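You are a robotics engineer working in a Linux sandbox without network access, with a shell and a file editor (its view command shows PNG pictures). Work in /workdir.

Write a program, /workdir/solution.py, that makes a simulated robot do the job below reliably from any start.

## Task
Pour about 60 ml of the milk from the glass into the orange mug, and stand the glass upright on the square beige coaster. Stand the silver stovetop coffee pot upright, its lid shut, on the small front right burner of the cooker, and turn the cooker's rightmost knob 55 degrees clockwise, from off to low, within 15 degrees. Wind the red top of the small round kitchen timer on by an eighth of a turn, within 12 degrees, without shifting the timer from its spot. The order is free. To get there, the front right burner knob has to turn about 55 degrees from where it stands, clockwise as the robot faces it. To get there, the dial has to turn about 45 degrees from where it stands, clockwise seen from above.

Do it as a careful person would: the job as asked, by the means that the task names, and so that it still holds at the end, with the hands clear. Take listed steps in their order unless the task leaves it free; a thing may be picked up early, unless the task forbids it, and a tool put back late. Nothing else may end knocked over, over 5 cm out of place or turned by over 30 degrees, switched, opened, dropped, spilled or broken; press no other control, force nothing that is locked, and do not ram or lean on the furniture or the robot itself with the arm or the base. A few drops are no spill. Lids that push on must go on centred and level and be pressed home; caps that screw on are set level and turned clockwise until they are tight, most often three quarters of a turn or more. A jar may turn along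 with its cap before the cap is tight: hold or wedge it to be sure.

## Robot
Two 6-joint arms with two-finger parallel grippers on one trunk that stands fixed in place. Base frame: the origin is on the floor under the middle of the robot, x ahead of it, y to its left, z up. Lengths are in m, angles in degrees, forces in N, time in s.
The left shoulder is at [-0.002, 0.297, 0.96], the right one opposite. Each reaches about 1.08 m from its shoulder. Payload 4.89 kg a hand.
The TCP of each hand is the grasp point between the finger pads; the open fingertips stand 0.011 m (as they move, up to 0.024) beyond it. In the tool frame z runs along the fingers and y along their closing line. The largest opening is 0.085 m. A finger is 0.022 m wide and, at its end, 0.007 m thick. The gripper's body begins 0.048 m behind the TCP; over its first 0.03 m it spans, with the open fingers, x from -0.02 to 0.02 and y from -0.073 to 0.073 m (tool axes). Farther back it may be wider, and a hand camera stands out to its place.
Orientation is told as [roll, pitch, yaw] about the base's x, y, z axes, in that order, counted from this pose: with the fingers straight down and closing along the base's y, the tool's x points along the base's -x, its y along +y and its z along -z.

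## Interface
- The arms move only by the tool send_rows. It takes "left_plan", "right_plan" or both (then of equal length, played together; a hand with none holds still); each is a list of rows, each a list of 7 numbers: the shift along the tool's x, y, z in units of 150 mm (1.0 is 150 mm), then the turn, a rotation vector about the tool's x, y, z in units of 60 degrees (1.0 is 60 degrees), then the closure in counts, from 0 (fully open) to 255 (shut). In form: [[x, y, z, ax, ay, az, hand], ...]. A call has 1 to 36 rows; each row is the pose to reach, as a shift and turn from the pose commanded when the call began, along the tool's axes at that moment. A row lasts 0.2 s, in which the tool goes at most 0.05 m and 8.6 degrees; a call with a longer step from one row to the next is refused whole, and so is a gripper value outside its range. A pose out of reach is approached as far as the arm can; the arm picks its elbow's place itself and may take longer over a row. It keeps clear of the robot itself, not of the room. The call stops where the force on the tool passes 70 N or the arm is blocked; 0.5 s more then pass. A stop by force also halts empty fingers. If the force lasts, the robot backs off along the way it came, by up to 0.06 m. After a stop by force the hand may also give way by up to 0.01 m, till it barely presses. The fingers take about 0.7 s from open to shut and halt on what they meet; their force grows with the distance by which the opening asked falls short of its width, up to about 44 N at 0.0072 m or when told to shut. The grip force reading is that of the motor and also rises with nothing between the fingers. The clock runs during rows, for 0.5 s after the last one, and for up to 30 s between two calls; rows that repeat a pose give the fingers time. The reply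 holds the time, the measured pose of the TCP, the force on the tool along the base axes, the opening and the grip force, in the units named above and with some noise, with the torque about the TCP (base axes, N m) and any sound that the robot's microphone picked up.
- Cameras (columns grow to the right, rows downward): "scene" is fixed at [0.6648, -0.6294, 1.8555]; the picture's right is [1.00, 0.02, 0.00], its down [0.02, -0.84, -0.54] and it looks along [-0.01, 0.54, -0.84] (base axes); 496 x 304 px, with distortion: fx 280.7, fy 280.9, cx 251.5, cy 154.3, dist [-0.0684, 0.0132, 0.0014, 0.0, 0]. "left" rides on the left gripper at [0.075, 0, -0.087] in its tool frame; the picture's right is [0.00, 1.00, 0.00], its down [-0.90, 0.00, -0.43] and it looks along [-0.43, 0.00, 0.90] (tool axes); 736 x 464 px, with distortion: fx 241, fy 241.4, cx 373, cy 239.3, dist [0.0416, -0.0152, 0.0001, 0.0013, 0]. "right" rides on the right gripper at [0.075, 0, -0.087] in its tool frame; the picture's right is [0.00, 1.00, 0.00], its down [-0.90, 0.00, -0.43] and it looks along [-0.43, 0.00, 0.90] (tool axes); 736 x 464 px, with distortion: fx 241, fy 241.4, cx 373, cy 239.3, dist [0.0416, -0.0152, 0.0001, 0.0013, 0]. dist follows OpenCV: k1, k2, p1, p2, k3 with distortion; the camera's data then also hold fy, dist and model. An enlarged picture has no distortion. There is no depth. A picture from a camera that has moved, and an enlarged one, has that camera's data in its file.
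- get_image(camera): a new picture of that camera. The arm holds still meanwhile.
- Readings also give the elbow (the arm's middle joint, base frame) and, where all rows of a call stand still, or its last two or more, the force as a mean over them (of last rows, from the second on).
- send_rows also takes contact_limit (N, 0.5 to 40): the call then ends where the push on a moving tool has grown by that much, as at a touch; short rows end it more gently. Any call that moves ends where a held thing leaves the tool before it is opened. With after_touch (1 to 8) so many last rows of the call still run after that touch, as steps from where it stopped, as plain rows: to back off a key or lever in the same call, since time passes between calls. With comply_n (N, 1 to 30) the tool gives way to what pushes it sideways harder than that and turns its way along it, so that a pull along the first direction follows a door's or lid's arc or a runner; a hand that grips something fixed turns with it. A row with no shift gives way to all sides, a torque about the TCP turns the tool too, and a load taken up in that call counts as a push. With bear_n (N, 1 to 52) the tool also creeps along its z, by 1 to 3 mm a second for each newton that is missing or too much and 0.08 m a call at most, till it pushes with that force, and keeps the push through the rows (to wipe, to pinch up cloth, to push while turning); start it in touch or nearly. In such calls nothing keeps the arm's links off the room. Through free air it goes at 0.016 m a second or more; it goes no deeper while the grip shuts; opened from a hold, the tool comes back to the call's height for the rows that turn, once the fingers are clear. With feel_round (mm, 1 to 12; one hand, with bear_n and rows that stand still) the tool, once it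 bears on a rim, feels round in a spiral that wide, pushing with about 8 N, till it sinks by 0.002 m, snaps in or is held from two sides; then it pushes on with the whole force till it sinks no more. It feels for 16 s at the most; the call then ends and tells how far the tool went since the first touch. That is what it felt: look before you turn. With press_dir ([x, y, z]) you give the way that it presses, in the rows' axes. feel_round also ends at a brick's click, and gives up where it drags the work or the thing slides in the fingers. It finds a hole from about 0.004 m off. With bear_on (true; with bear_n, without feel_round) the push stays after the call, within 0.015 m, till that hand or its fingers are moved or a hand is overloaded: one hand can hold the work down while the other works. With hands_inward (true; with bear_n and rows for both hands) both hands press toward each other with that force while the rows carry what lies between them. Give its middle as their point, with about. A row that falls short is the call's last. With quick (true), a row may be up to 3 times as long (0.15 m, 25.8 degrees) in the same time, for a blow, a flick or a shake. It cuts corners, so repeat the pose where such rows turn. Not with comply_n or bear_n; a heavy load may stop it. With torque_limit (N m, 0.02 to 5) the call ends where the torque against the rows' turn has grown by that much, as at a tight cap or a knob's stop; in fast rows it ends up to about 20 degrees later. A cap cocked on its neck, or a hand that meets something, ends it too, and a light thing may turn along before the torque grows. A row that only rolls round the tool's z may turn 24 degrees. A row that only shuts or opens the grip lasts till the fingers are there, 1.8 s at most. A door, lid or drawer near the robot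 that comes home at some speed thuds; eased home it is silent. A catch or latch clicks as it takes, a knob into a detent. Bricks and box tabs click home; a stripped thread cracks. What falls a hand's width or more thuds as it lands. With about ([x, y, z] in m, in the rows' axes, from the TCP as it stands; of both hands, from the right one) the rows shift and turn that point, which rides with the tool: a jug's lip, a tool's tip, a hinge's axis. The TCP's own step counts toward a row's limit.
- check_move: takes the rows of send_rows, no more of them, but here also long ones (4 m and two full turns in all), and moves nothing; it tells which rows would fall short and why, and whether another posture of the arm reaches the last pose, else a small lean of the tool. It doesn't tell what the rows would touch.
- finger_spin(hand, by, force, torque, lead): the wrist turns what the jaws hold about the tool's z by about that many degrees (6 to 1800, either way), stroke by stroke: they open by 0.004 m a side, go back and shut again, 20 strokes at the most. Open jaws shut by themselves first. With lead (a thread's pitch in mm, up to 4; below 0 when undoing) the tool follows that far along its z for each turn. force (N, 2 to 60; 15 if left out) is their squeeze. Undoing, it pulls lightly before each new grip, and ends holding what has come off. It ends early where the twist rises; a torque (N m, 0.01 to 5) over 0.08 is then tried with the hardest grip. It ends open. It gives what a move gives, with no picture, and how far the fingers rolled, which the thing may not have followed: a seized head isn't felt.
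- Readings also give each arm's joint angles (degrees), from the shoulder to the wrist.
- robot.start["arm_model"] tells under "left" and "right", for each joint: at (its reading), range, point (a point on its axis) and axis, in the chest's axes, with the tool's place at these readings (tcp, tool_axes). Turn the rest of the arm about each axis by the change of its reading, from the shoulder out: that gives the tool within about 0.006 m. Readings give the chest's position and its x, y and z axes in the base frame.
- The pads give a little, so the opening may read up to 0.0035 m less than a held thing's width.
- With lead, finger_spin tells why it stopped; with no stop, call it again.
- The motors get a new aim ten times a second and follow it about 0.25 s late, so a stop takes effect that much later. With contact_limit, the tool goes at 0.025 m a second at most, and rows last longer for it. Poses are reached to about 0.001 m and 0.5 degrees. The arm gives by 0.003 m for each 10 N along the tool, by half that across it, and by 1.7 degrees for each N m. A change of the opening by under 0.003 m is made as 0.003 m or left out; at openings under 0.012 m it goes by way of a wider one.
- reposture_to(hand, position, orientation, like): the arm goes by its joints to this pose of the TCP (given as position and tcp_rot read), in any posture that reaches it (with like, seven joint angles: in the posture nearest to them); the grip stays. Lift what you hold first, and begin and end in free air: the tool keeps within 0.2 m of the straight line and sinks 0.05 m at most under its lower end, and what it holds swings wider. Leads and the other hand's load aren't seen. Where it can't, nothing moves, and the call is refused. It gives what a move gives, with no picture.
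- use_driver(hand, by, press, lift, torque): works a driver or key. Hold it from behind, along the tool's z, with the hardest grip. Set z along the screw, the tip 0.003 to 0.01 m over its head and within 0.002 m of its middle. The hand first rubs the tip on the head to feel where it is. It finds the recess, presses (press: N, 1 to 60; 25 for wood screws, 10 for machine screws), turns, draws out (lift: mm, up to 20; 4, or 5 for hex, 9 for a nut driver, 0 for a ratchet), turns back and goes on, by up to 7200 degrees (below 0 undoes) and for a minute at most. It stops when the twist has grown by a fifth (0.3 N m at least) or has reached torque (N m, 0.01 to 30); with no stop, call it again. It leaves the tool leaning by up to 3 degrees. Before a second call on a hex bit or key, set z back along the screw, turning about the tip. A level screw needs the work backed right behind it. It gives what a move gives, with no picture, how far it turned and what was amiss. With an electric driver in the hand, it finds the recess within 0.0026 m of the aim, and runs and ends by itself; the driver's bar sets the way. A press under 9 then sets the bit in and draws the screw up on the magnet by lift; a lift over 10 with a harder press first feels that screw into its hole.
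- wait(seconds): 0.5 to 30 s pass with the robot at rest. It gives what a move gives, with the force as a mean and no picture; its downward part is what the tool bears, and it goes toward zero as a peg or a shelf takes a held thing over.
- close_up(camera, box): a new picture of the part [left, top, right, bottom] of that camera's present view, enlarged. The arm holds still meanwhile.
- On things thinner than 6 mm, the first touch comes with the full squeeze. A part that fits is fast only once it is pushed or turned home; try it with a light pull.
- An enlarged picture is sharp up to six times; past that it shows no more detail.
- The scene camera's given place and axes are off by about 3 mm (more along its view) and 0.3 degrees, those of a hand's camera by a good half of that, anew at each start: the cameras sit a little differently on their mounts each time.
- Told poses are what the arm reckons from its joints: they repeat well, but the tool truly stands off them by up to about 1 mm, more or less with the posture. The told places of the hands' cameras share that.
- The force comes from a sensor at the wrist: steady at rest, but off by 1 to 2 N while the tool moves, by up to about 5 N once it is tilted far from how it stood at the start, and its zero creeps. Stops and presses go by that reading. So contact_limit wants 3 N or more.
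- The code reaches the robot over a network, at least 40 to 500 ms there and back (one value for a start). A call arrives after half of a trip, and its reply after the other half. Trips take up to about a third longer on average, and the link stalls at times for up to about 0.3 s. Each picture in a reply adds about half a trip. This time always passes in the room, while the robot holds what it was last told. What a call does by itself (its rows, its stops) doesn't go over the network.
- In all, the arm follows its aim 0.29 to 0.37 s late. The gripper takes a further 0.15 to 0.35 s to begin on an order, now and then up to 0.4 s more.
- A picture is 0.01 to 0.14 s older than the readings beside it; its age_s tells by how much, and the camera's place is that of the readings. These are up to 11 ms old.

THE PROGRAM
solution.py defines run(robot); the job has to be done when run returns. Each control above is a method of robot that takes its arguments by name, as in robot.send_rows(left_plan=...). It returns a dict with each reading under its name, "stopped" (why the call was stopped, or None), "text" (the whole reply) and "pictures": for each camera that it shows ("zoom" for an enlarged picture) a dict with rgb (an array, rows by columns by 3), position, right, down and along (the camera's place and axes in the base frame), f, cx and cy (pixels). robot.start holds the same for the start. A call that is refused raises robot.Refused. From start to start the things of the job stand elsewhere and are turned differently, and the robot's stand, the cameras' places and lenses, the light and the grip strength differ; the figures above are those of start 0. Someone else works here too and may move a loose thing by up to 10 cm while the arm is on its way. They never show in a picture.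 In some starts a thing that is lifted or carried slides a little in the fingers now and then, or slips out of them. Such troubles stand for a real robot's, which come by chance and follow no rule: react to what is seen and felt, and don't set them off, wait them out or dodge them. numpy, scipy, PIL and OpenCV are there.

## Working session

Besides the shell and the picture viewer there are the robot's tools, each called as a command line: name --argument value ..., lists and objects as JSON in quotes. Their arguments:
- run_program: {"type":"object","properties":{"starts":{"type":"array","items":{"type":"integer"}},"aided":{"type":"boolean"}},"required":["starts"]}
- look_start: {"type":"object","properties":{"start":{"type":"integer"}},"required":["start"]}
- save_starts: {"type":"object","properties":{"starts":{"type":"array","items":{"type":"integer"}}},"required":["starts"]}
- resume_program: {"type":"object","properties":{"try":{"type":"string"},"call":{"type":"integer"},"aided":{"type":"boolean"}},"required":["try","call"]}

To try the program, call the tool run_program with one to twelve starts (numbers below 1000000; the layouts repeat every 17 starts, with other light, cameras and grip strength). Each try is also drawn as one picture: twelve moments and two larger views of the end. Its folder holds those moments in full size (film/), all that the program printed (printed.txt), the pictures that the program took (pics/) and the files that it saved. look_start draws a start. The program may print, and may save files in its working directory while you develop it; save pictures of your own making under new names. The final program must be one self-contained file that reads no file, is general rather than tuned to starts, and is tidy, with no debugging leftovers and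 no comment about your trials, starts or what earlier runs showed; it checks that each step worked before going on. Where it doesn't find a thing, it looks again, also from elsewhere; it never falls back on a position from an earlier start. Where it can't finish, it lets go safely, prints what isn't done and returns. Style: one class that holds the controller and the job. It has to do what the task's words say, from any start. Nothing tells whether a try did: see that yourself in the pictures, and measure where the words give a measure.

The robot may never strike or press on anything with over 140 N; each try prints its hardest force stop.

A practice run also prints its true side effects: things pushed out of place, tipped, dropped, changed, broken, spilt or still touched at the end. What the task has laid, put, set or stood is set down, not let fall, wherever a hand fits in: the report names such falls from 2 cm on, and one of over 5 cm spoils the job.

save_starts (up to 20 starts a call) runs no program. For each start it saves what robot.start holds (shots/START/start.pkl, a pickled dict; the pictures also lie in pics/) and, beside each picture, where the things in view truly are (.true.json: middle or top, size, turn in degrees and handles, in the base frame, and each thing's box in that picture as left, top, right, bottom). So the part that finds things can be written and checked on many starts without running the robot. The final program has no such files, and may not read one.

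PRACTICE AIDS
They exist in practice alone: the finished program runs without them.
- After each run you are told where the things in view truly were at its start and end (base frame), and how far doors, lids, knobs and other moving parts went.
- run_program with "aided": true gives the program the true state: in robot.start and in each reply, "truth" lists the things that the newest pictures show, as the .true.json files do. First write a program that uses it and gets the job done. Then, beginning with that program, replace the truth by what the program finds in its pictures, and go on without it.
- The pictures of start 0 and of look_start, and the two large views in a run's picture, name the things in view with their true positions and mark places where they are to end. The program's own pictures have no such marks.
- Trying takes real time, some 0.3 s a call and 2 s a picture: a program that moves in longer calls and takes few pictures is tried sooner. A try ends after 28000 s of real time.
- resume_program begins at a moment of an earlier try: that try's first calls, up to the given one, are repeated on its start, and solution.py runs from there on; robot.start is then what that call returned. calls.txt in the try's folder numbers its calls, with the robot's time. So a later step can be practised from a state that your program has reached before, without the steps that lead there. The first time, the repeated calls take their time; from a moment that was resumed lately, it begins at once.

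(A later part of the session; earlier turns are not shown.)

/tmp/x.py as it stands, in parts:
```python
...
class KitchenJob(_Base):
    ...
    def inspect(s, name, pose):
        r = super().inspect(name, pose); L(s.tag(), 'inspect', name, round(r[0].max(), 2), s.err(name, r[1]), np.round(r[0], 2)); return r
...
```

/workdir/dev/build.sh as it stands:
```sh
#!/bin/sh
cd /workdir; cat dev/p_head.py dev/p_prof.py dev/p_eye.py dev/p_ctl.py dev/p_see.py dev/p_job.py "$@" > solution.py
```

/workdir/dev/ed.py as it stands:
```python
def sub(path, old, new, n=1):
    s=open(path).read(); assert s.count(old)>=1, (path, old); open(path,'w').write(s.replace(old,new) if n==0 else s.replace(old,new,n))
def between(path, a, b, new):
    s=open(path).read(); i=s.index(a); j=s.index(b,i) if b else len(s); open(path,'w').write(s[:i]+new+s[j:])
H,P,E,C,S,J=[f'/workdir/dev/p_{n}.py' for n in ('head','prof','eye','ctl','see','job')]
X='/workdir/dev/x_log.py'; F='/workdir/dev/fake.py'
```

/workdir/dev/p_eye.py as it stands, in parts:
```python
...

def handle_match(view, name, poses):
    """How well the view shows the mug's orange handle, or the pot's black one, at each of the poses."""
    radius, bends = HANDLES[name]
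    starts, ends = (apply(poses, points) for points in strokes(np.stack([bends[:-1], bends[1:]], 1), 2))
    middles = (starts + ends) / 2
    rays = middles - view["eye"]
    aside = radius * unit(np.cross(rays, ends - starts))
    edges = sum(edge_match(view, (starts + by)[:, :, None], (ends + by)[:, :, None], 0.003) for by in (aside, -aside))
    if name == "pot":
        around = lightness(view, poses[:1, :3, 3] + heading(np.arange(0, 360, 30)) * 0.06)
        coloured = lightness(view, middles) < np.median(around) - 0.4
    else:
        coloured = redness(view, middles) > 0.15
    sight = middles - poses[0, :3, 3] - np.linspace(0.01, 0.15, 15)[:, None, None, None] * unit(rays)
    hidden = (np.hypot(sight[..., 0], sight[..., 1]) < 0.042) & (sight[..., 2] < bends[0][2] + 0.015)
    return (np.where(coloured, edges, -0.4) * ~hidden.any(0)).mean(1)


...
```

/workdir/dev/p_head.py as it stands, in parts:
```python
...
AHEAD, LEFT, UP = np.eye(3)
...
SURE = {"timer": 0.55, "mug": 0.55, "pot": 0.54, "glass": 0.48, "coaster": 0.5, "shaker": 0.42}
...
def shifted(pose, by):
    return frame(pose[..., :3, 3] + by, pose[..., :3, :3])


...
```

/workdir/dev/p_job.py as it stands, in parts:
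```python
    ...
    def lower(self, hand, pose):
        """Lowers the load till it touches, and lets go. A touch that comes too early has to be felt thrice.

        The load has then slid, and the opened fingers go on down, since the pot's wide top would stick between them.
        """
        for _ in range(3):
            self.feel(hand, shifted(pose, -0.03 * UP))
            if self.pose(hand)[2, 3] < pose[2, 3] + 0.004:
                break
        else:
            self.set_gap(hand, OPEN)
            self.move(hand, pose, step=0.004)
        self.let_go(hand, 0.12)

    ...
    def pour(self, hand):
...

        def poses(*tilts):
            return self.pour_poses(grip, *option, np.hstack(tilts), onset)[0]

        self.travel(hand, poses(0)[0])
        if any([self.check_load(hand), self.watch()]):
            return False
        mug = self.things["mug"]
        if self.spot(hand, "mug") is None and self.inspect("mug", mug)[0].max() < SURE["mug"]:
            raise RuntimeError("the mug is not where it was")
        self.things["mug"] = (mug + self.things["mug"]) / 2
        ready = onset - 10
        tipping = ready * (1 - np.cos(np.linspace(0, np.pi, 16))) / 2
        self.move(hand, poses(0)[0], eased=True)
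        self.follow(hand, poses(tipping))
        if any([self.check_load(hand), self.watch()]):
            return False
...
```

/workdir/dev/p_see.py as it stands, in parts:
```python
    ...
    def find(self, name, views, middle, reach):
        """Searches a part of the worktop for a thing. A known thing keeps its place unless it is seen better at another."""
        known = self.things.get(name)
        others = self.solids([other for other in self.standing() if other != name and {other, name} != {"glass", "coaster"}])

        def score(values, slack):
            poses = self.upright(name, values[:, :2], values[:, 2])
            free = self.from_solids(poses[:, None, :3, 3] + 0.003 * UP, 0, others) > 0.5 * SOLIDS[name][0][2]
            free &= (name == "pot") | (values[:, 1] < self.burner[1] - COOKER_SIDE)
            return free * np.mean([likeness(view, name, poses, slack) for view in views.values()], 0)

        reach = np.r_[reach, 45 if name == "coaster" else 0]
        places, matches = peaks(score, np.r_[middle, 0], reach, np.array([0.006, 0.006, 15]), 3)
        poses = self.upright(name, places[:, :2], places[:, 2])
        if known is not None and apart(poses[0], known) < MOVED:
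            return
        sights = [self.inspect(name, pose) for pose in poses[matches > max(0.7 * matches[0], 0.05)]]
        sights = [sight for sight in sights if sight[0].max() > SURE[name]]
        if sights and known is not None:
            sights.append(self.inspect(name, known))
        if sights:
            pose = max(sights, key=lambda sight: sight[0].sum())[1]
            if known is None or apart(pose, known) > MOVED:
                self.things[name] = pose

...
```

```bash
cd /workdir; python3 - <<'E'
exec(open('/workdir/dev/ed.py').read())
sub(S,'''        sights = [sight for sight in sights if sight[0].max() > SURE[name]]
''','''        sights = [sight for sight in sights if recognised(name, sight[0])]
''')
sub(E,'''def handle_match(''','''def recognised(name, matches):
    """Whether one camera sees the thing clearly, or two see it fairly well."""
    return matches.max() > SURE[name] or np.sort(matches)[-2:].sum() > 1.36 * SURE[name]


def handle_match(''')
sub(J,'''self.inspect("mug", mug)[0].max() < SURE["mug"]''','''not recognised("mug", self.inspect("mug", mug)[0])''')
sub(J,'shifted(pose, -0.03 * UP)','shifted(pose, -0.04 * UP)')
E
dev/build.sh; awk 'length>120{print FILENAME": "FNR": "length": "$0}' dev/p_*.py
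```

```text
dev/p_ctl.py: 166: 124:     def clearance(self, hand, poses, sideways, load=None, gap=None, ignore=(), handles=True, landing=False, at_panel=False):
dev/p_ctl.py: 177: 125:         parts = [self.solids([name])[[handles and part[0] > 0 for part in SOLIDS[name]]] for name in names if name in ignore]
dev/p_ctl.py: 195: 122:         """The lowest way between two poses that gains good room soon after its ends: its least room, and its stations."""
dev/p_ctl.py: 205: 121:             detours = shifted(middle, 0.1 * AHEAD), shifted(middle, -0.1 * AHEAD), turned(middle, middle[:3, 3], UP, 180)
dev/p_ctl.py: 246: 125:         """A grasp of the pot's handle from above, and the turn after which the carrier's hand can get at the pot's waist."""
dev/p_ctl.py: 253: 129:             rooms.append(min(self.clearance(hand, poses, False, ("pot", np.linalg.inv(grasp)), HANDLE_WIDTH, landing=True).min(),
dev/p_ctl.py: 256: 125:         return grasp, turns[self.choose(hand, False, entries, np.array(rooms), 0.005 * abs(turns), "turn the pot", gap=OPEN)]
dev/p_ctl.py: 322: 126:         rooms = np.array([self.clearance(hand, np.r_[turning, backed(turning, 0.06)], True, gap=KNOB_GAP, at_panel=True).min()
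dev/p_ctl.py: 324: 129:         return pitches[self.choose(hand, True, backed(poses[:, 0], 0.06), rooms, 0.008 * pitches, "turn the knob", gap=KNOB_GAP)]
dev/p_ctl.py: 332: 121:         rooms = [self.clearance(hand, backed(self.dial_pose(yaws - turn * share), by), False, gap=OPEN, ignore=["timer"])
dev/p_ctl.py: 334: 146:         return yaws[self.choose(hand, False, backed(self.dial_pose(yaws), 0.08), np.min(rooms, 0), 0.006 * abs((yaws - wanted + 180) % 360 - 180),
dev/p_eye.py: 132: 125:         step = lightness(view, apply(poses, square * 0.06)) - lightness(view, apply(poses, square * 0.04 + UP * COASTER_TOP))
dev/p_eye.py: 178: 122:     """The timer's side unrolled, degree by degree: the scale on its top, and the azimuth of its mark (None if hidden)."""
dev/p_head.py: 170: 121:         balls += [(x, side * (half + 0.004), z + reach, 0.005) for x in (-0.007, 0.007) for z in (0.007, -0.003, -0.013)]
dev/p_job.py: 46: 122:         """The hand, the grasp and its width with which a thing can be taken to where it belongs, and whether it can pour.
dev/p_job.py: 147: 124:         """Turns the pot where it stands, so that its handle is out of the way. The handle alone would not hold it level."""
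dev/p_job.py: 295: 121:         """Goes through the open steps in rounds, asking for less room in each. The timer runs down, so it comes last."""
dev/p_prof.py: 20: 121: # Where a thing's colour is probed (height, distance from its axis toward the eye), and the least and most redness there.
dev/p_prof.py: 27: 123:            "pot": (0.008, [(0.053, 0, 0.141), (0.074, 0, 0.138), (0.078, 0, 0.122), (0.079, 0, 0.108), (0.079, 0, 0.094)])}
dev/p_see.py: 22: 122:                 likeness(view, name, shifted(pose, -errors @ view["axes"]), slack) for name, pose in self.things.items()),
dev/p_see.py: 61: 121:         views = [prepare(self.robot.get_image(camera=hand)["pictures"][hand], self.camera_error[hand]) for hand in HANDS]
dev/p_see.py: 76: 121:                                 np.r_[pose[:3, 3], azimuth_of(pose[:3, 0])], [reach, reach, 0, 12 * (name == "coaster")],
dev/p_see.py: 81: 123:         """Looks closely at a likely place of a thing: how well each camera sees it, and where the best placed one does."""
dev/p_see.py: 100: 124:         """Searches a part of the worktop for a thing. A known thing keeps its place unless it is seen better at another."""
dev/p_see.py: 102: 125:         others = self.solids([other for other in self.standing() if other != name and {other, name} != {"glass", "coaster"}])
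dev/p_see.py: 191: 121:             return likeness(view, name, self.pose(hand) @ poses, slack, False) - 300 * misfit - 0.012 * abs(values[:, 3])
dev/p_see.py: 212: 125:             lambda values, slack: likeness(view, "knob", frame(values[:, :3], spin(AHEAD, values[:, 3]) @ KNOB_AXES), slack),
```

```bash
cd /workdir; cat dev/build.sh; wc -l dev/p_*.py; cat dev/p_head.py dev/p_prof.py dev/p_eye.py
```

```text
#!/bin/sh
cd /workdir; cat dev/p_head.py dev/p_prof.py dev/p_eye.py dev/p_ctl.py dev/p_see.py dev/p_job.py "$@" > solution.py
  335 dev/p_ctl.py
  196 dev/p_eye.py
  189 dev/p_head.py
  314 dev/p_job.py
   33 dev/p_prof.py
  217 dev/p_see.py
 1284 total
"""Pour milk, put the coffee pot on the burner, turn the knob to low and wind the timer."""
from contextlib import suppress
from itertools import product

import cv2
import numpy as np
from scipy.ndimage import gaussian_filter1d, maximum_filter
from scipy.spatial.transform import Rotation

AHEAD, LEFT, UP = np.eye(3)
HANDS = ("left", "right")
CAMERAS = (*HANDS, "scene")
FINGERS_DOWN = np.diag([-1.0, 1.0, -1.0])
FINGERS_AHEAD = np.array([[0.0, 0.0, 1.0], [0.0, -1.0, 0.0], [1.0, 0.0, 0.0]])
OPEN = 0.085

# How well a model has to match a picture: to find a thing, and to confirm it. A shift by more than MOVED is a move.
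SURE = {"timer": 0.55, "mug": 0.55, "pot": 0.54, "glass": 0.48, "coaster": 0.5, "shaker": 0.42}
FAINT, MOVED = 0.27, 0.015

# The job.
POUR_ML = 60.0
KNOB_TURN = 55.0
TIMER_TURN = 45.0
LIP_SHORT, LIP_ASIDE = 0.016, 0.01
ROOM_BY_ROUND = (0.012, 0.007, 0.003, 0.003)

# The arm's links.
UPPER_ARM, FOREARM, WRIST_OFFSET, WRIST_LINK, TOOL_LENGTH = 0.425, 0.392, 0.134, 0.1, 0.242

# The furniture, as boxes whose x and y count from the middle of the front right burner.
COUNTER, BURNER_TOP, COOKER_SIDE = 0.91, 0.928, 0.19
FURNITURE = np.array([
    [[-0.14, -2.0, 0.0], [1.0, 2.0, COUNTER]],
    [[-0.24, -0.19, 0.0], [0.45, 0.57, 0.92]],
    [[-0.09, -0.1, 0.0], [0.33, 0.48, BURNER_TOP]],
    [[0.365, -0.195, 0.0], [0.6, 0.575, 1.155]],
    [[0.345, -0.05, 1.025], [0.6, 0.53, 1.075]],
    [[0.44, -2.0, 0.0], [1.0, 2.0, 1.3]],
    [[0.3, -2.0, 1.32], [1.0, 2.0, 2.5]],
    [[-1.0, -2.0, 0.0], [1.0, -0.93, 0.97]],
    [[-1.0, -2.0, 0.0], [1.0, -1.2, 2.5]]])
KNOB_FROM_BURNER = np.array([0.347, -0.12, 0.122])
KNOB_AXES = np.array([UP, LEFT, -AHEAD]).T
WORKTOP_MIDDLE, WORKTOP_REACH = np.array([0.145, -0.44]), np.array([0.285, 0.49])
LOOKOUTS = ([0, 0, 0], [0.12, -0.13, -0.04], [0.12, 0.1, -0.04], [-0.06, -0.06, -0.06])

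# The loose things, as upright cylinders (x, y, radius, foot, top); a handle lies along x.
SOLIDS = {
    "timer": [(0, 0, 0.031, 0, 0.063)],
    "mug": [(0, 0, 0.0415, 0, 0.095), (0.052, 0, 0.011, 0.012, 0.087), (0.068, 0, 0.013, 0.015, 0.084)],
    "pot": [(0, 0, 0.05, 0, 0.025), (0, 0, 0.045, 0.025, 0.125), (0, 0, 0.051, 0.125, 0.158),
            (0, -0.027, 0.011, 0.158, 0.178), (0.062, 0, 0.009, 0.13, 0.152), (0.079, 0, 0.011, 0.085, 0.15)],
    "glass": [(0, 0, 0.034, 0, 0.1)],
    "coaster": [(0, 0, 0.06, 0, 0.007)],
    "shaker": [(0, 0, 0.022, 0, 0.07)]}
GLASS_TOP, GLASS_FLOOR, MUG_TOP, COASTER_TOP = 0.1, 0.009, 0.095, 0.007

# Side grasps, best first: height of the TCP, its distance from the axis, pitch of the fingers, and the width gripped.
GRASPS = {"pot": [(0.084, -0.002, 8, 0.081)],
          "glass": [(0.042, 0.0, 17, 0.0635), (0.048, 0.003, 25, 0.064), (0.068, 0.003, 33, 0.0655)]}
LIFTS = {"pot": 0.04 * UP, "glass": 0.03 * UP}
HANDLE_GRIP, HANDLE_WIDTH = np.array([0.077, 0.0, 0.126]), 0.016
DIAL_GRIP, DIAL_WIDTH, KNOB_GAP, KNOB_WIDTH = 0.058, 0.0617, 0.035, 0.0112


def spin(axis, degrees):
    """Rotation matrix, or a stack of them, about an axis."""
    angle = np.radians(np.asarray(degrees, float))[..., None]
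    return Rotation.from_rotvec(angle * np.asarray(axis, float)).as_matrix()


def unit(vectors):
    return vectors / np.linalg.norm(vectors, axis=-1, keepdims=True)


def heading(degrees):
    angle = np.radians(np.asarray(degrees, float))
    return np.stack([np.cos(angle), np.sin(angle), np.zeros_like(angle)], -1)


def frame(position, axes=np.eye(3)):
    """Homogeneous pose, or a stack of them."""
    position, axes = np.asarray(position, float), np.asarray(axes, float)
    pose = np.zeros(np.broadcast_shapes(position.shape[:-1], axes.shape[:-2]) + (4, 4))
    pose[..., :3, :3], pose[..., :3, 3], pose[..., 3, 3] = axes, position, 1.0
    return pose


def shifted(pose, by):
    return frame(pose[..., :3, 3] + by, pose[..., :3, :3])


def backed(pose, by):
    """The pose drawn back along the fingers."""
    return shifted(pose, -by * pose[..., :3, 2])


def apply(pose, points):
    return points @ np.swapaxes(pose[..., :3, :3], -1, -2) + pose[..., None, :3, 3]


def turned(pose, pivot, axis, degrees):
    turn = spin(axis, degrees)
    return frame(pivot - turn @ pivot, turn) @ pose


def apart(first, second):
    """The level distance between two poses."""
    return np.linalg.norm(first[..., :2, 3] - second[..., :2, 3], axis=-1)


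def azimuth_of(vector):
    return np.degrees(np.arctan2(vector[..., 1], vector[..., 0]))


def side_axes(azimuth, pitch):
    """Tool axes with the camera on top and the fingers pointing along the azimuth, pitched down."""
    return spin(UP, azimuth) @ spin([0, 1, 0], pitch) @ FINGERS_AHEAD


def line(start, goal, step=0.04, turn=7.5, eased=False):
    """Poses along the straight way from start (left out) to goal."""
    shift = goal[:3, 3] - start[:3, 3]
    twist = Rotation.from_matrix(start[:3, :3].T @ goal[:3, :3]).as_rotvec()
    rows = max(np.linalg.norm(shift) / step, np.degrees(np.linalg.norm(twist)) / turn)
    count = int(np.ceil(rows * np.pi / 2 + 1 if eased else max(rows, 1)))
    share = np.arange(1, count + 1)[:, None] / count
    if eased:
        share = (1 - np.cos(np.pi * share)) / 2
    return frame(start[:3, 3] + share * shift, start[:3, :3] @ Rotation.from_rotvec(share * twist).as_matrix())


def through(poses, **pace):
    return np.concatenate([line(a, b, **pace) for a, b in zip(poses, poses[1:])])


def inner_radius(height):
    return 0.0266 + 0.05 * height


def outer_radius(height):
    return 0.0288 + 0.047 * height


def milk_at_level(level):
    """Millilitres in the upright glass when the milk stands this high over its foot."""
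    low, high = inner_radius(GLASS_FLOOR), inner_radius(level)
    return 1e6 * np.pi * (level - GLASS_FLOOR) * (low * low + low * high + high * high) / 3


def tilt_that_keeps(millilitres):
    """The tilt at which the glass holds just this much."""
    tilts = np.arange(88.0, 4.0, -0.5)
    slab = (GLASS_TOP - GLASS_FLOOR) / 100
    height = GLASS_FLOOR + slab * (np.arange(100) + 0.5)
    radius = inner_radius(height)
    chord = inner_radius(GLASS_TOP) - (GLASS_TOP - height) / np.tan(np.radians(tilts))[:, None]
    angle = np.arccos(np.clip(chord / radius, -1, 1))
    kept = 1e6 * slab * (radius ** 2 * (angle - np.sin(2 * angle) / 2)).sum(1)
    return float(np.interp(millilitres, kept, tilts))


def hand_balls(gap):
    """The hand as balls (x, y, z, radius) in the tool frame."""
    half, reach = gap / 2, 0.013 * (1 - (gap / OPEN) ** 2)
    balls = [(0.075, 0, -0.097, 0.025), (0.05, 0, -0.122, 0.018), (0, 0, -0.095, 0.038), (0, 0, -0.125, 0.04),
             (-0.036, 0, -0.082, 0.018)]
    for side in (-1, 1):
        balls += [(x, side * (half + 0.004), z + reach, 0.005) for x in (-0.007, 0.007) for z in (0.007, -0.003, -0.013)]
        balls += [(0, side * (half + 0.009), reach - 0.024, 0.013), (0, side * (half + 0.02), reach - 0.039, 0.015),
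                  (0, side * (half / 2 + 0.042), -0.06, 0.015), (0, side * 0.058, -0.083, 0.016)]
        balls += [(x, side * (half / 2 + 0.012), -0.056, 0.011) for x in (-0.01, 0.01)]
    return np.array(balls)


def load_balls(name):
    """A carried thing as small balls on its surface, in its own frame."""
    balls = []
    for x, y, radius, foot, top in SOLIDS[name]:
        for z in np.linspace(foot, top, int((top - foot) / (0.0125 if name == "glass" else 0.03)) + 2):
            if radius < 0.015:
                balls.append([[x, y, z, radius]])
            else:
                ring = heading(np.arange(0, 360, 22.5)) * (outer_radius(z) if name == "glass" else radius)
                balls.append(np.c_[ring + [x, y, z], np.zeros(len(ring))])
    return np.concatenate(balls)




# Round things: whole rims (height, radius), rims seen from the front only, and walls (foot, radius, top, radius).
PROFILES = {
    "glass": ([(0.1, 0.0327)], [(0.0003, 0.0278), (0.0088, 0.0269)],
              [(0.004, 0.0289, 0.098, 0.0336), (0.012, 0.0269, 0.04, 0.0283)]),
    "mug": ([(0.0945, 0.0375), (0.094, 0.041)], [(0.0005, 0.038)], [(0, 0.0383, 0.095, 0.04)]),
    "pot": ([(0.155, 0.049)], [(0.001, 0.048), (0.082, 0.039)],
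            [(0, 0.0485, 0.06, 0.039), (0.066, 0.0402, 0.082, 0.0402), (0.088, 0.0378, 0.15, 0.049)]),
    "timer": ([(0.056, 0.029)], [(0.002, 0.031), (0.0345, 0.031), (0.0495, 0.0305)], [(0, 0.0305, 0.052, 0.0302)]),
    "shaker": ([(0.067, 0.012)], [(0, 0.019), (0.055, 0.014)], [(0, 0.02, 0.034, 0.021), (0.034, 0.021, 0.055, 0.013)])}

# Flat things: circles (x, y, z, radius) and rectangles (x, z, half length, half width).
DRAWINGS = {
    "coaster": ([], [(0, 0.005, 0.047, 0.047)]),
    "cooker": ([(0, -0.001, -0.006, 0.079), (0.229, -0.001, -0.006, 0.096), (0.001, 0.371, -0.006, 0.101),
                (0.229, 0.372, -0.006, 0.079)], []),
    "knob": ([(0, 0, -0.016, 0.02)], [(0, 0, 0.019, 0.0056), (0.011, 0, 0.006, 0.0011)])}

# Where a thing's colour is probed (height, distance from its axis toward the eye), and the least and most redness there.
COLOURS = {"glass": (0.06, 0.01, -1, 0.1), "mug": (0.06, 0.038, 0.25, 0.9), "pot": (0.04, 0.04, -1, 0.2),
           "timer": (0.06, 0.01, 0.7, 3), "coaster": (0.007, 0.035, -0.05, 0.3), "shaker": (0.02, 0, -1, 0.1)}

# Handles: their radius, and the bends of their middle line.
HANDLES = {"mug": (0.0055, [(0.044, 0, 0.08), (0.062, 0, 0.078), (0.072, 0, 0.068), (0.073, 0, 0.05), (0.069, 0, 0.032),
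                            (0.058, 0, 0.022), (0.044, 0, 0.018)]),
           "pot": (0.008, [(0.053, 0, 0.141), (0.074, 0, 0.138), (0.078, 0, 0.122), (0.079, 0, 0.108), (0.079, 0, 0.094)])}

# Edges of one open finger and of the palm, in the tool frame; they tell how a hand's camera sits on its mount.
HAND_EDGES = np.array([
    [[0.0089, 0.0427, 0.0123], [0.0088, 0.0503, 0.0122]], [[0.0065, 0.0426, 0.0118], [-0.0075, 0.0426, 0.0109]],
    [[-0.0099, 0.0426, 0.0073], [-0.0101, 0.0426, -0.0247]], [[0.0068, 0.0561, 0.0018], [0.0069, 0.0561, -0.0202]],
    [[0.0195, 0.0062, -0.0532], [0.0195, 0.0127, -0.0532]], [[0.0176, 0.0005, -0.0538], [0.0194, 0.0054, -0.0535]]])


def prepare(picture, offset, blur=0.9):
    """A picture as a pinhole view, with the camera's place put right, and with a field of its edges."""
    lens = np.array([[picture["f"], 0, picture["cx"]], [0, picture.get("fy", picture["f"]), picture["cy"]], [0, 0, 1]])
    axes = np.array([picture["right"], picture["down"], picture["along"]], float)
    rgb = np.ascontiguousarray(picture["rgb"], np.uint8)
    if "dist" in picture:
        rgb = cv2.undistort(rgb, lens, np.asarray(picture["dist"], float))
    red, green, blue = np.moveaxis(np.log(cv2.GaussianBlur(rgb.astype(np.float32), (0, 0), blur) + 10), -1, 0)
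    shades = np.dstack([(red + green + blue) / 3, red - green, (green - blue) / 2])
    down, across = np.gradient(shades, axis=(0, 1))
    power = (across ** 2 + down ** 2).sum(-1)
    edges = np.dstack([(across ** 2 - down ** 2).sum(-1), 2 * (across * down).sum(-1)])
    edges /= (power + 8 * np.median(power) + 1e-5)[..., None]
    return {"eye": picture["position"] + offset @ axes, "axes": axes, "lens": lens, "shades": shades,
            "usual": np.median(shades[::4, ::4], (0, 1)), "edges": {0: edges}}


def project(view, points):
    local = (points - view["eye"]) @ (view["lens"] @ view["axes"]).T
    return local[..., :2] / np.maximum(local[..., 2:], 1e-3)


def sample(image, pixels):
    """The image's values at the pixels; zero outside it."""
    flat = np.clip(pixels, -9, 4000).reshape(-1, 2).astype(np.float32)
    padded = np.pad(flat, ((0, -len(flat) % 1024), (0, 0))).reshape(-1, 1024, 2)
    values = cv2.remap(image, padded, None, cv2.INTER_LINEAR).reshape(-1, *image.shape[2:])
    return values[:len(flat)].reshape(pixels.shape[:-1] + image.shape[2:])


def edge_match(view, starts, ends, slack):
    """How well short strokes in space lie along edges of the view, over their length; slack is in metres."""
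    depth = max(np.median((starts[..., 0, :] - view["eye"]) @ view["axes"][2]), 0.05)
    blur = int(np.clip(round(0.6 * slack * view["lens"][0, 0] / depth), 1, 12))
    if blur not in view["edges"]:
        view["edges"][blur] = cv2.GaussianBlur(view["edges"][0], (0, 0), blur) * np.float32(np.hypot(1, blur / 3))
    first, last = project(view, starts), project(view, ends)
    field = sample(view["edges"][blur], (first + last) / 2)
    across, down = np.moveaxis(last - first, -1, 0)
    match = field[..., 0] * (down ** 2 - across ** 2) - 2 * field[..., 1] * across * down
    length = np.hypot(across, down) + 1e-6
    return (match / length).sum(-1) / length.sum(-1)


def strokes(corners, count):
    """Lines between pairs of corners, each cut into short strokes."""
    points = np.linspace(corners[..., 0, :], corners[..., 1, :], count + 1, axis=-2)
    shape = points.shape[:-3] + (-1, 3)
    return points[..., :-1, :].reshape(shape), points[..., 1:, :].reshape(shape)


def peaks(score, guess, reach, step, count):
    """The highest local peaks of a score on a grid round a guess: their values, and their scores."""
    counts = np.round(np.divide(reach, step))
    grid = guess + step * np.stack(np.meshgrid(*[np.arange(-n, n + 1) for n in counts], indexing="ij"), -1)
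    flat = grid.reshape(-1, len(guess))
    scores = np.concatenate([score(part, step[0]) for part in np.array_split(flat, len(flat) // 3000 + 1)])
    tops = np.flatnonzero(maximum_filter(scores.reshape(grid.shape[:-1]), 3).ravel() == scores)
    tops = tops[np.argsort(-scores[tops])[:count]]
    return flat[tops], scores[tops]


def best_of(score, guess, reach, step, finest=0.0004):
    """Narrows down on each of the highest peaks of a score: the best values found, and their score."""
    found = []
    for values, best in zip(*peaks(score, guess, reach, np.array(step), 6)):
        fine = np.array(step)
        while fine[0] > finest:
            (values,), (best,) = peaks(score, values, np.minimum(reach, fine), fine / 2.5, 1)
            fine = fine / 2.5
        found.append((values, best))
    return max(found, key=lambda pair: pair[1])


def drawing(name):
    """The edges of a flat thing in its own frame, as strokes."""
    circles, rectangles = DRAWINGS[name]
    loops = [heading(np.arange(0, 361, 12)) * radius + [x, y, z] for x, y, z, radius in circles]
    square = heading(np.degrees(np.arctan(np.linspace(-1, 1, 9))) + np.arange(0, 360, 90)[:, None])
    square /= abs(square).max(-1, keepdims=True)
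    loops += [side * [length, width, 0] + [x, 0, z] for x, z, length, width in rectangles for side in square]
    return np.concatenate([loop[:-1] for loop in loops]), np.concatenate([loop[1:] for loop in loops])


def outline(name, poses, eye):
    """The edges that a thing shows to the eye at each of its poses, as strokes."""
    if name in DRAWINGS:
        return [apply(poses, points) for points in drawing(name)]
    rims, fronts, walls = PROFILES[name]
    local = ((eye - poses[:, :3, 3])[:, None] @ poses[:, :3, :3])[:, 0]
    facing, away = np.degrees(np.arctan2(local[:, 1:2], local[:, :1])), np.hypot(local[:, :1], local[:, 1:2])
    arcs = [heading(facing + np.linspace(0, 360, 25)) * radius + UP * height for height, radius in rims]
    arcs += [heading(facing + np.linspace(-70, 70, 11)) * radius + UP * height for height, radius in fronts]
    for foot, wide, top, narrow in walls:
        share = np.linspace(0, 1, int((top - foot) / 0.008) + 2)[:, None]
        level = wide + (narrow - wide) * (local[:, 2:] - foot) / (top - foot)
        half = np.degrees(np.arccos(np.clip(level / away, -1, 1)))
        arcs += [heading(facing + side * half) * (wide + share * (narrow - wide)) + UP * (foot + share * (top - foot))
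                 for side in (-1, 1)]
    starts, ends = (np.concatenate([arc[:, part] for arc in arcs], 1) for part in (slice(None, -1), slice(1, None)))
    return apply(poses, starts), apply(poses, ends)


def redness(view, points):
    """How much redder than the picture as a whole the points look; nan outside the picture."""
    if "redness" not in view:
        view["redness"] = cv2.blur(view["shades"][..., 1] - view["usual"][1], (3, 3)) + np.float32(9)
    values = sample(view["redness"], project(view, points))
    return np.where(values > 7, values - 9, np.nan)


def lightness(view, points):
    return sample(view["shades"], project(view, points))[..., 0]


def likeness(view, name, poses, slack, coloured=True):
    """How well the view shows the thing at each of the poses: by its outline, and by its colour."""
    match = edge_match(view, *outline(name, poses, view["eye"]), slack)
    if coloured and name in COLOURS:
        height, out, least, most = COLOURS[name]
        around = heading(azimuth_of(view["eye"] - poses[:, None, :3, 3]) + [-40, 0, 40])
        probes = poses[:, None, :3, 3] + height * UP + out * around
        red = np.nan_to_num(redness(view, probes), nan=least)
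        match -= np.clip(np.maximum(least - red, red - most), 0, 0.3).min(1)
        if name == "pot":
            match -= 0.4 * (np.median(lightness(view, probes), 1) < view["usual"][0] - 0.8)
    if name == "coaster":
        square = heading(np.arange(0, 360, 22.5))
        square /= abs(square).max(1, keepdims=True)
        step = lightness(view, apply(poses, square * 0.06)) - lightness(view, apply(poses, square * 0.04 + UP * COASTER_TOP))
        match -= 0.3 - 2 * np.clip(np.where(abs(step) < 1.5, step, 0), -0.15, 0.15).mean(1)
    return np.maximum(match, 0)


def recognised(name, matches):
    """Whether one camera sees the thing clearly, or two see it fairly well."""
    return matches.max() > SURE[name] or np.sort(matches)[-2:].sum() > 1.36 * SURE[name]


def handle_match(view, name, poses):
    """How well the view shows the mug's orange handle, or the pot's black one, at each of the poses."""
    radius, bends = HANDLES[name]
    starts, ends = (apply(poses, points) for points in strokes(np.stack([bends[:-1], bends[1:]], 1), 2))
    middles = (starts + ends) / 2
    rays = middles - view["eye"]
    aside = radius * unit(np.cross(rays, ends - starts))
    edges = sum(edge_match(view, (starts + by)[:, :, None], (ends + by)[:, :, None], 0.003) for by in (aside, -aside))
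    if name == "pot":
        around = lightness(view, poses[:1, :3, 3] + heading(np.arange(0, 360, 30)) * 0.06)
        coloured = lightness(view, middles) < np.median(around) - 0.4
    else:
        coloured = redness(view, middles) > 0.15
    sight = middles - poses[0, :3, 3] - np.linspace(0.01, 0.15, 15)[:, None, None, None] * unit(rays)
    hidden = (np.hypot(sight[..., 0], sight[..., 1]) < 0.042) & (sight[..., 2] < bends[0][2] + 0.015)
    return (np.where(coloured, edges, -0.4) * ~hidden.any(0)).mean(1)


def with_handle(name, views, pose):
    """The pose turned to where the views show the thing's handle best."""
    if name not in HANDLES:
        return pose
    poses = pose @ frame(np.zeros(3), spin(UP, np.arange(360)))
    match = gaussian_filter1d(np.mean([handle_match(view, name, poses) for view in views], 0), 2, mode="wrap")
    return poses[match.argmax()]


def milk_seen(view, pose):
    """The millilitres in the upright glass, from the ring of the milk's surface, and how clear that ring is."""
    heights = np.arange(GLASS_FLOOR + 0.004, 0.085, 0.0003)[:, None, None]
    rings = apply(pose, inner_radius(heights) * heading(np.arange(0, 361, 4)) + heights * UP)
    match = edge_match(view, rings[:, :-1], rings[:, 1:], 0)
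    return milk_at_level(heights.ravel()[match.argmax()]), match.max()


def timer_side(view, pose):
    """The timer's side unrolled, degree by degree: the scale on its top, and the azimuth of its mark (None if hidden)."""
    around = heading(np.arange(360))
    toward = view["eye"] - pose[:3, 3] - 0.031 * around - 0.04 * UP
    facing = (toward * around).sum(1) > 0.15 * np.linalg.norm(toward, axis=1)
    scale = lightness(view, pose[:3, 3] + 0.031 * around + np.linspace(0.037, 0.049, 25)[:, None, None] * UP)
    scale = (scale - gaussian_filter1d(scale, 6, mode="wrap")) * facing
    red = redness(view, pose[:3, 3] + 0.031 * around + np.linspace(0.025, 0.031, 7)[:, None, None] * UP).mean(0)
    red = np.nan_to_num(red - np.maximum(np.roll(red, 8), np.roll(red, -8))) * facing
    return scale, (gaussian_filter1d(red, 2, mode="wrap").argmax() if red.max() > 0.2 else None)


def timer_wound(before, after, expected):
    """The degrees by which the top has turned clockwise on its base between two such sights."""
    turns = np.arange(-10, 71)
    first, second = before[0], np.array([np.roll(after[0], turn, 1) for turn in turns])
    power = (first ** 2 * (second != 0)).sum((1, 2)) * (second ** 2 * (first != 0)).sum((1, 2))
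    match = (first * second).sum((1, 2)) / np.sqrt(power + 1e-6) - 0.15 * (abs(turns - expected) > 3)
    base = 0 if None in (before[1], after[1]) else (before[1] - after[1] + 180) % 360 - 180
    return (turns[match.argmax()] if match.max() > 0.4 else expected) - base
```

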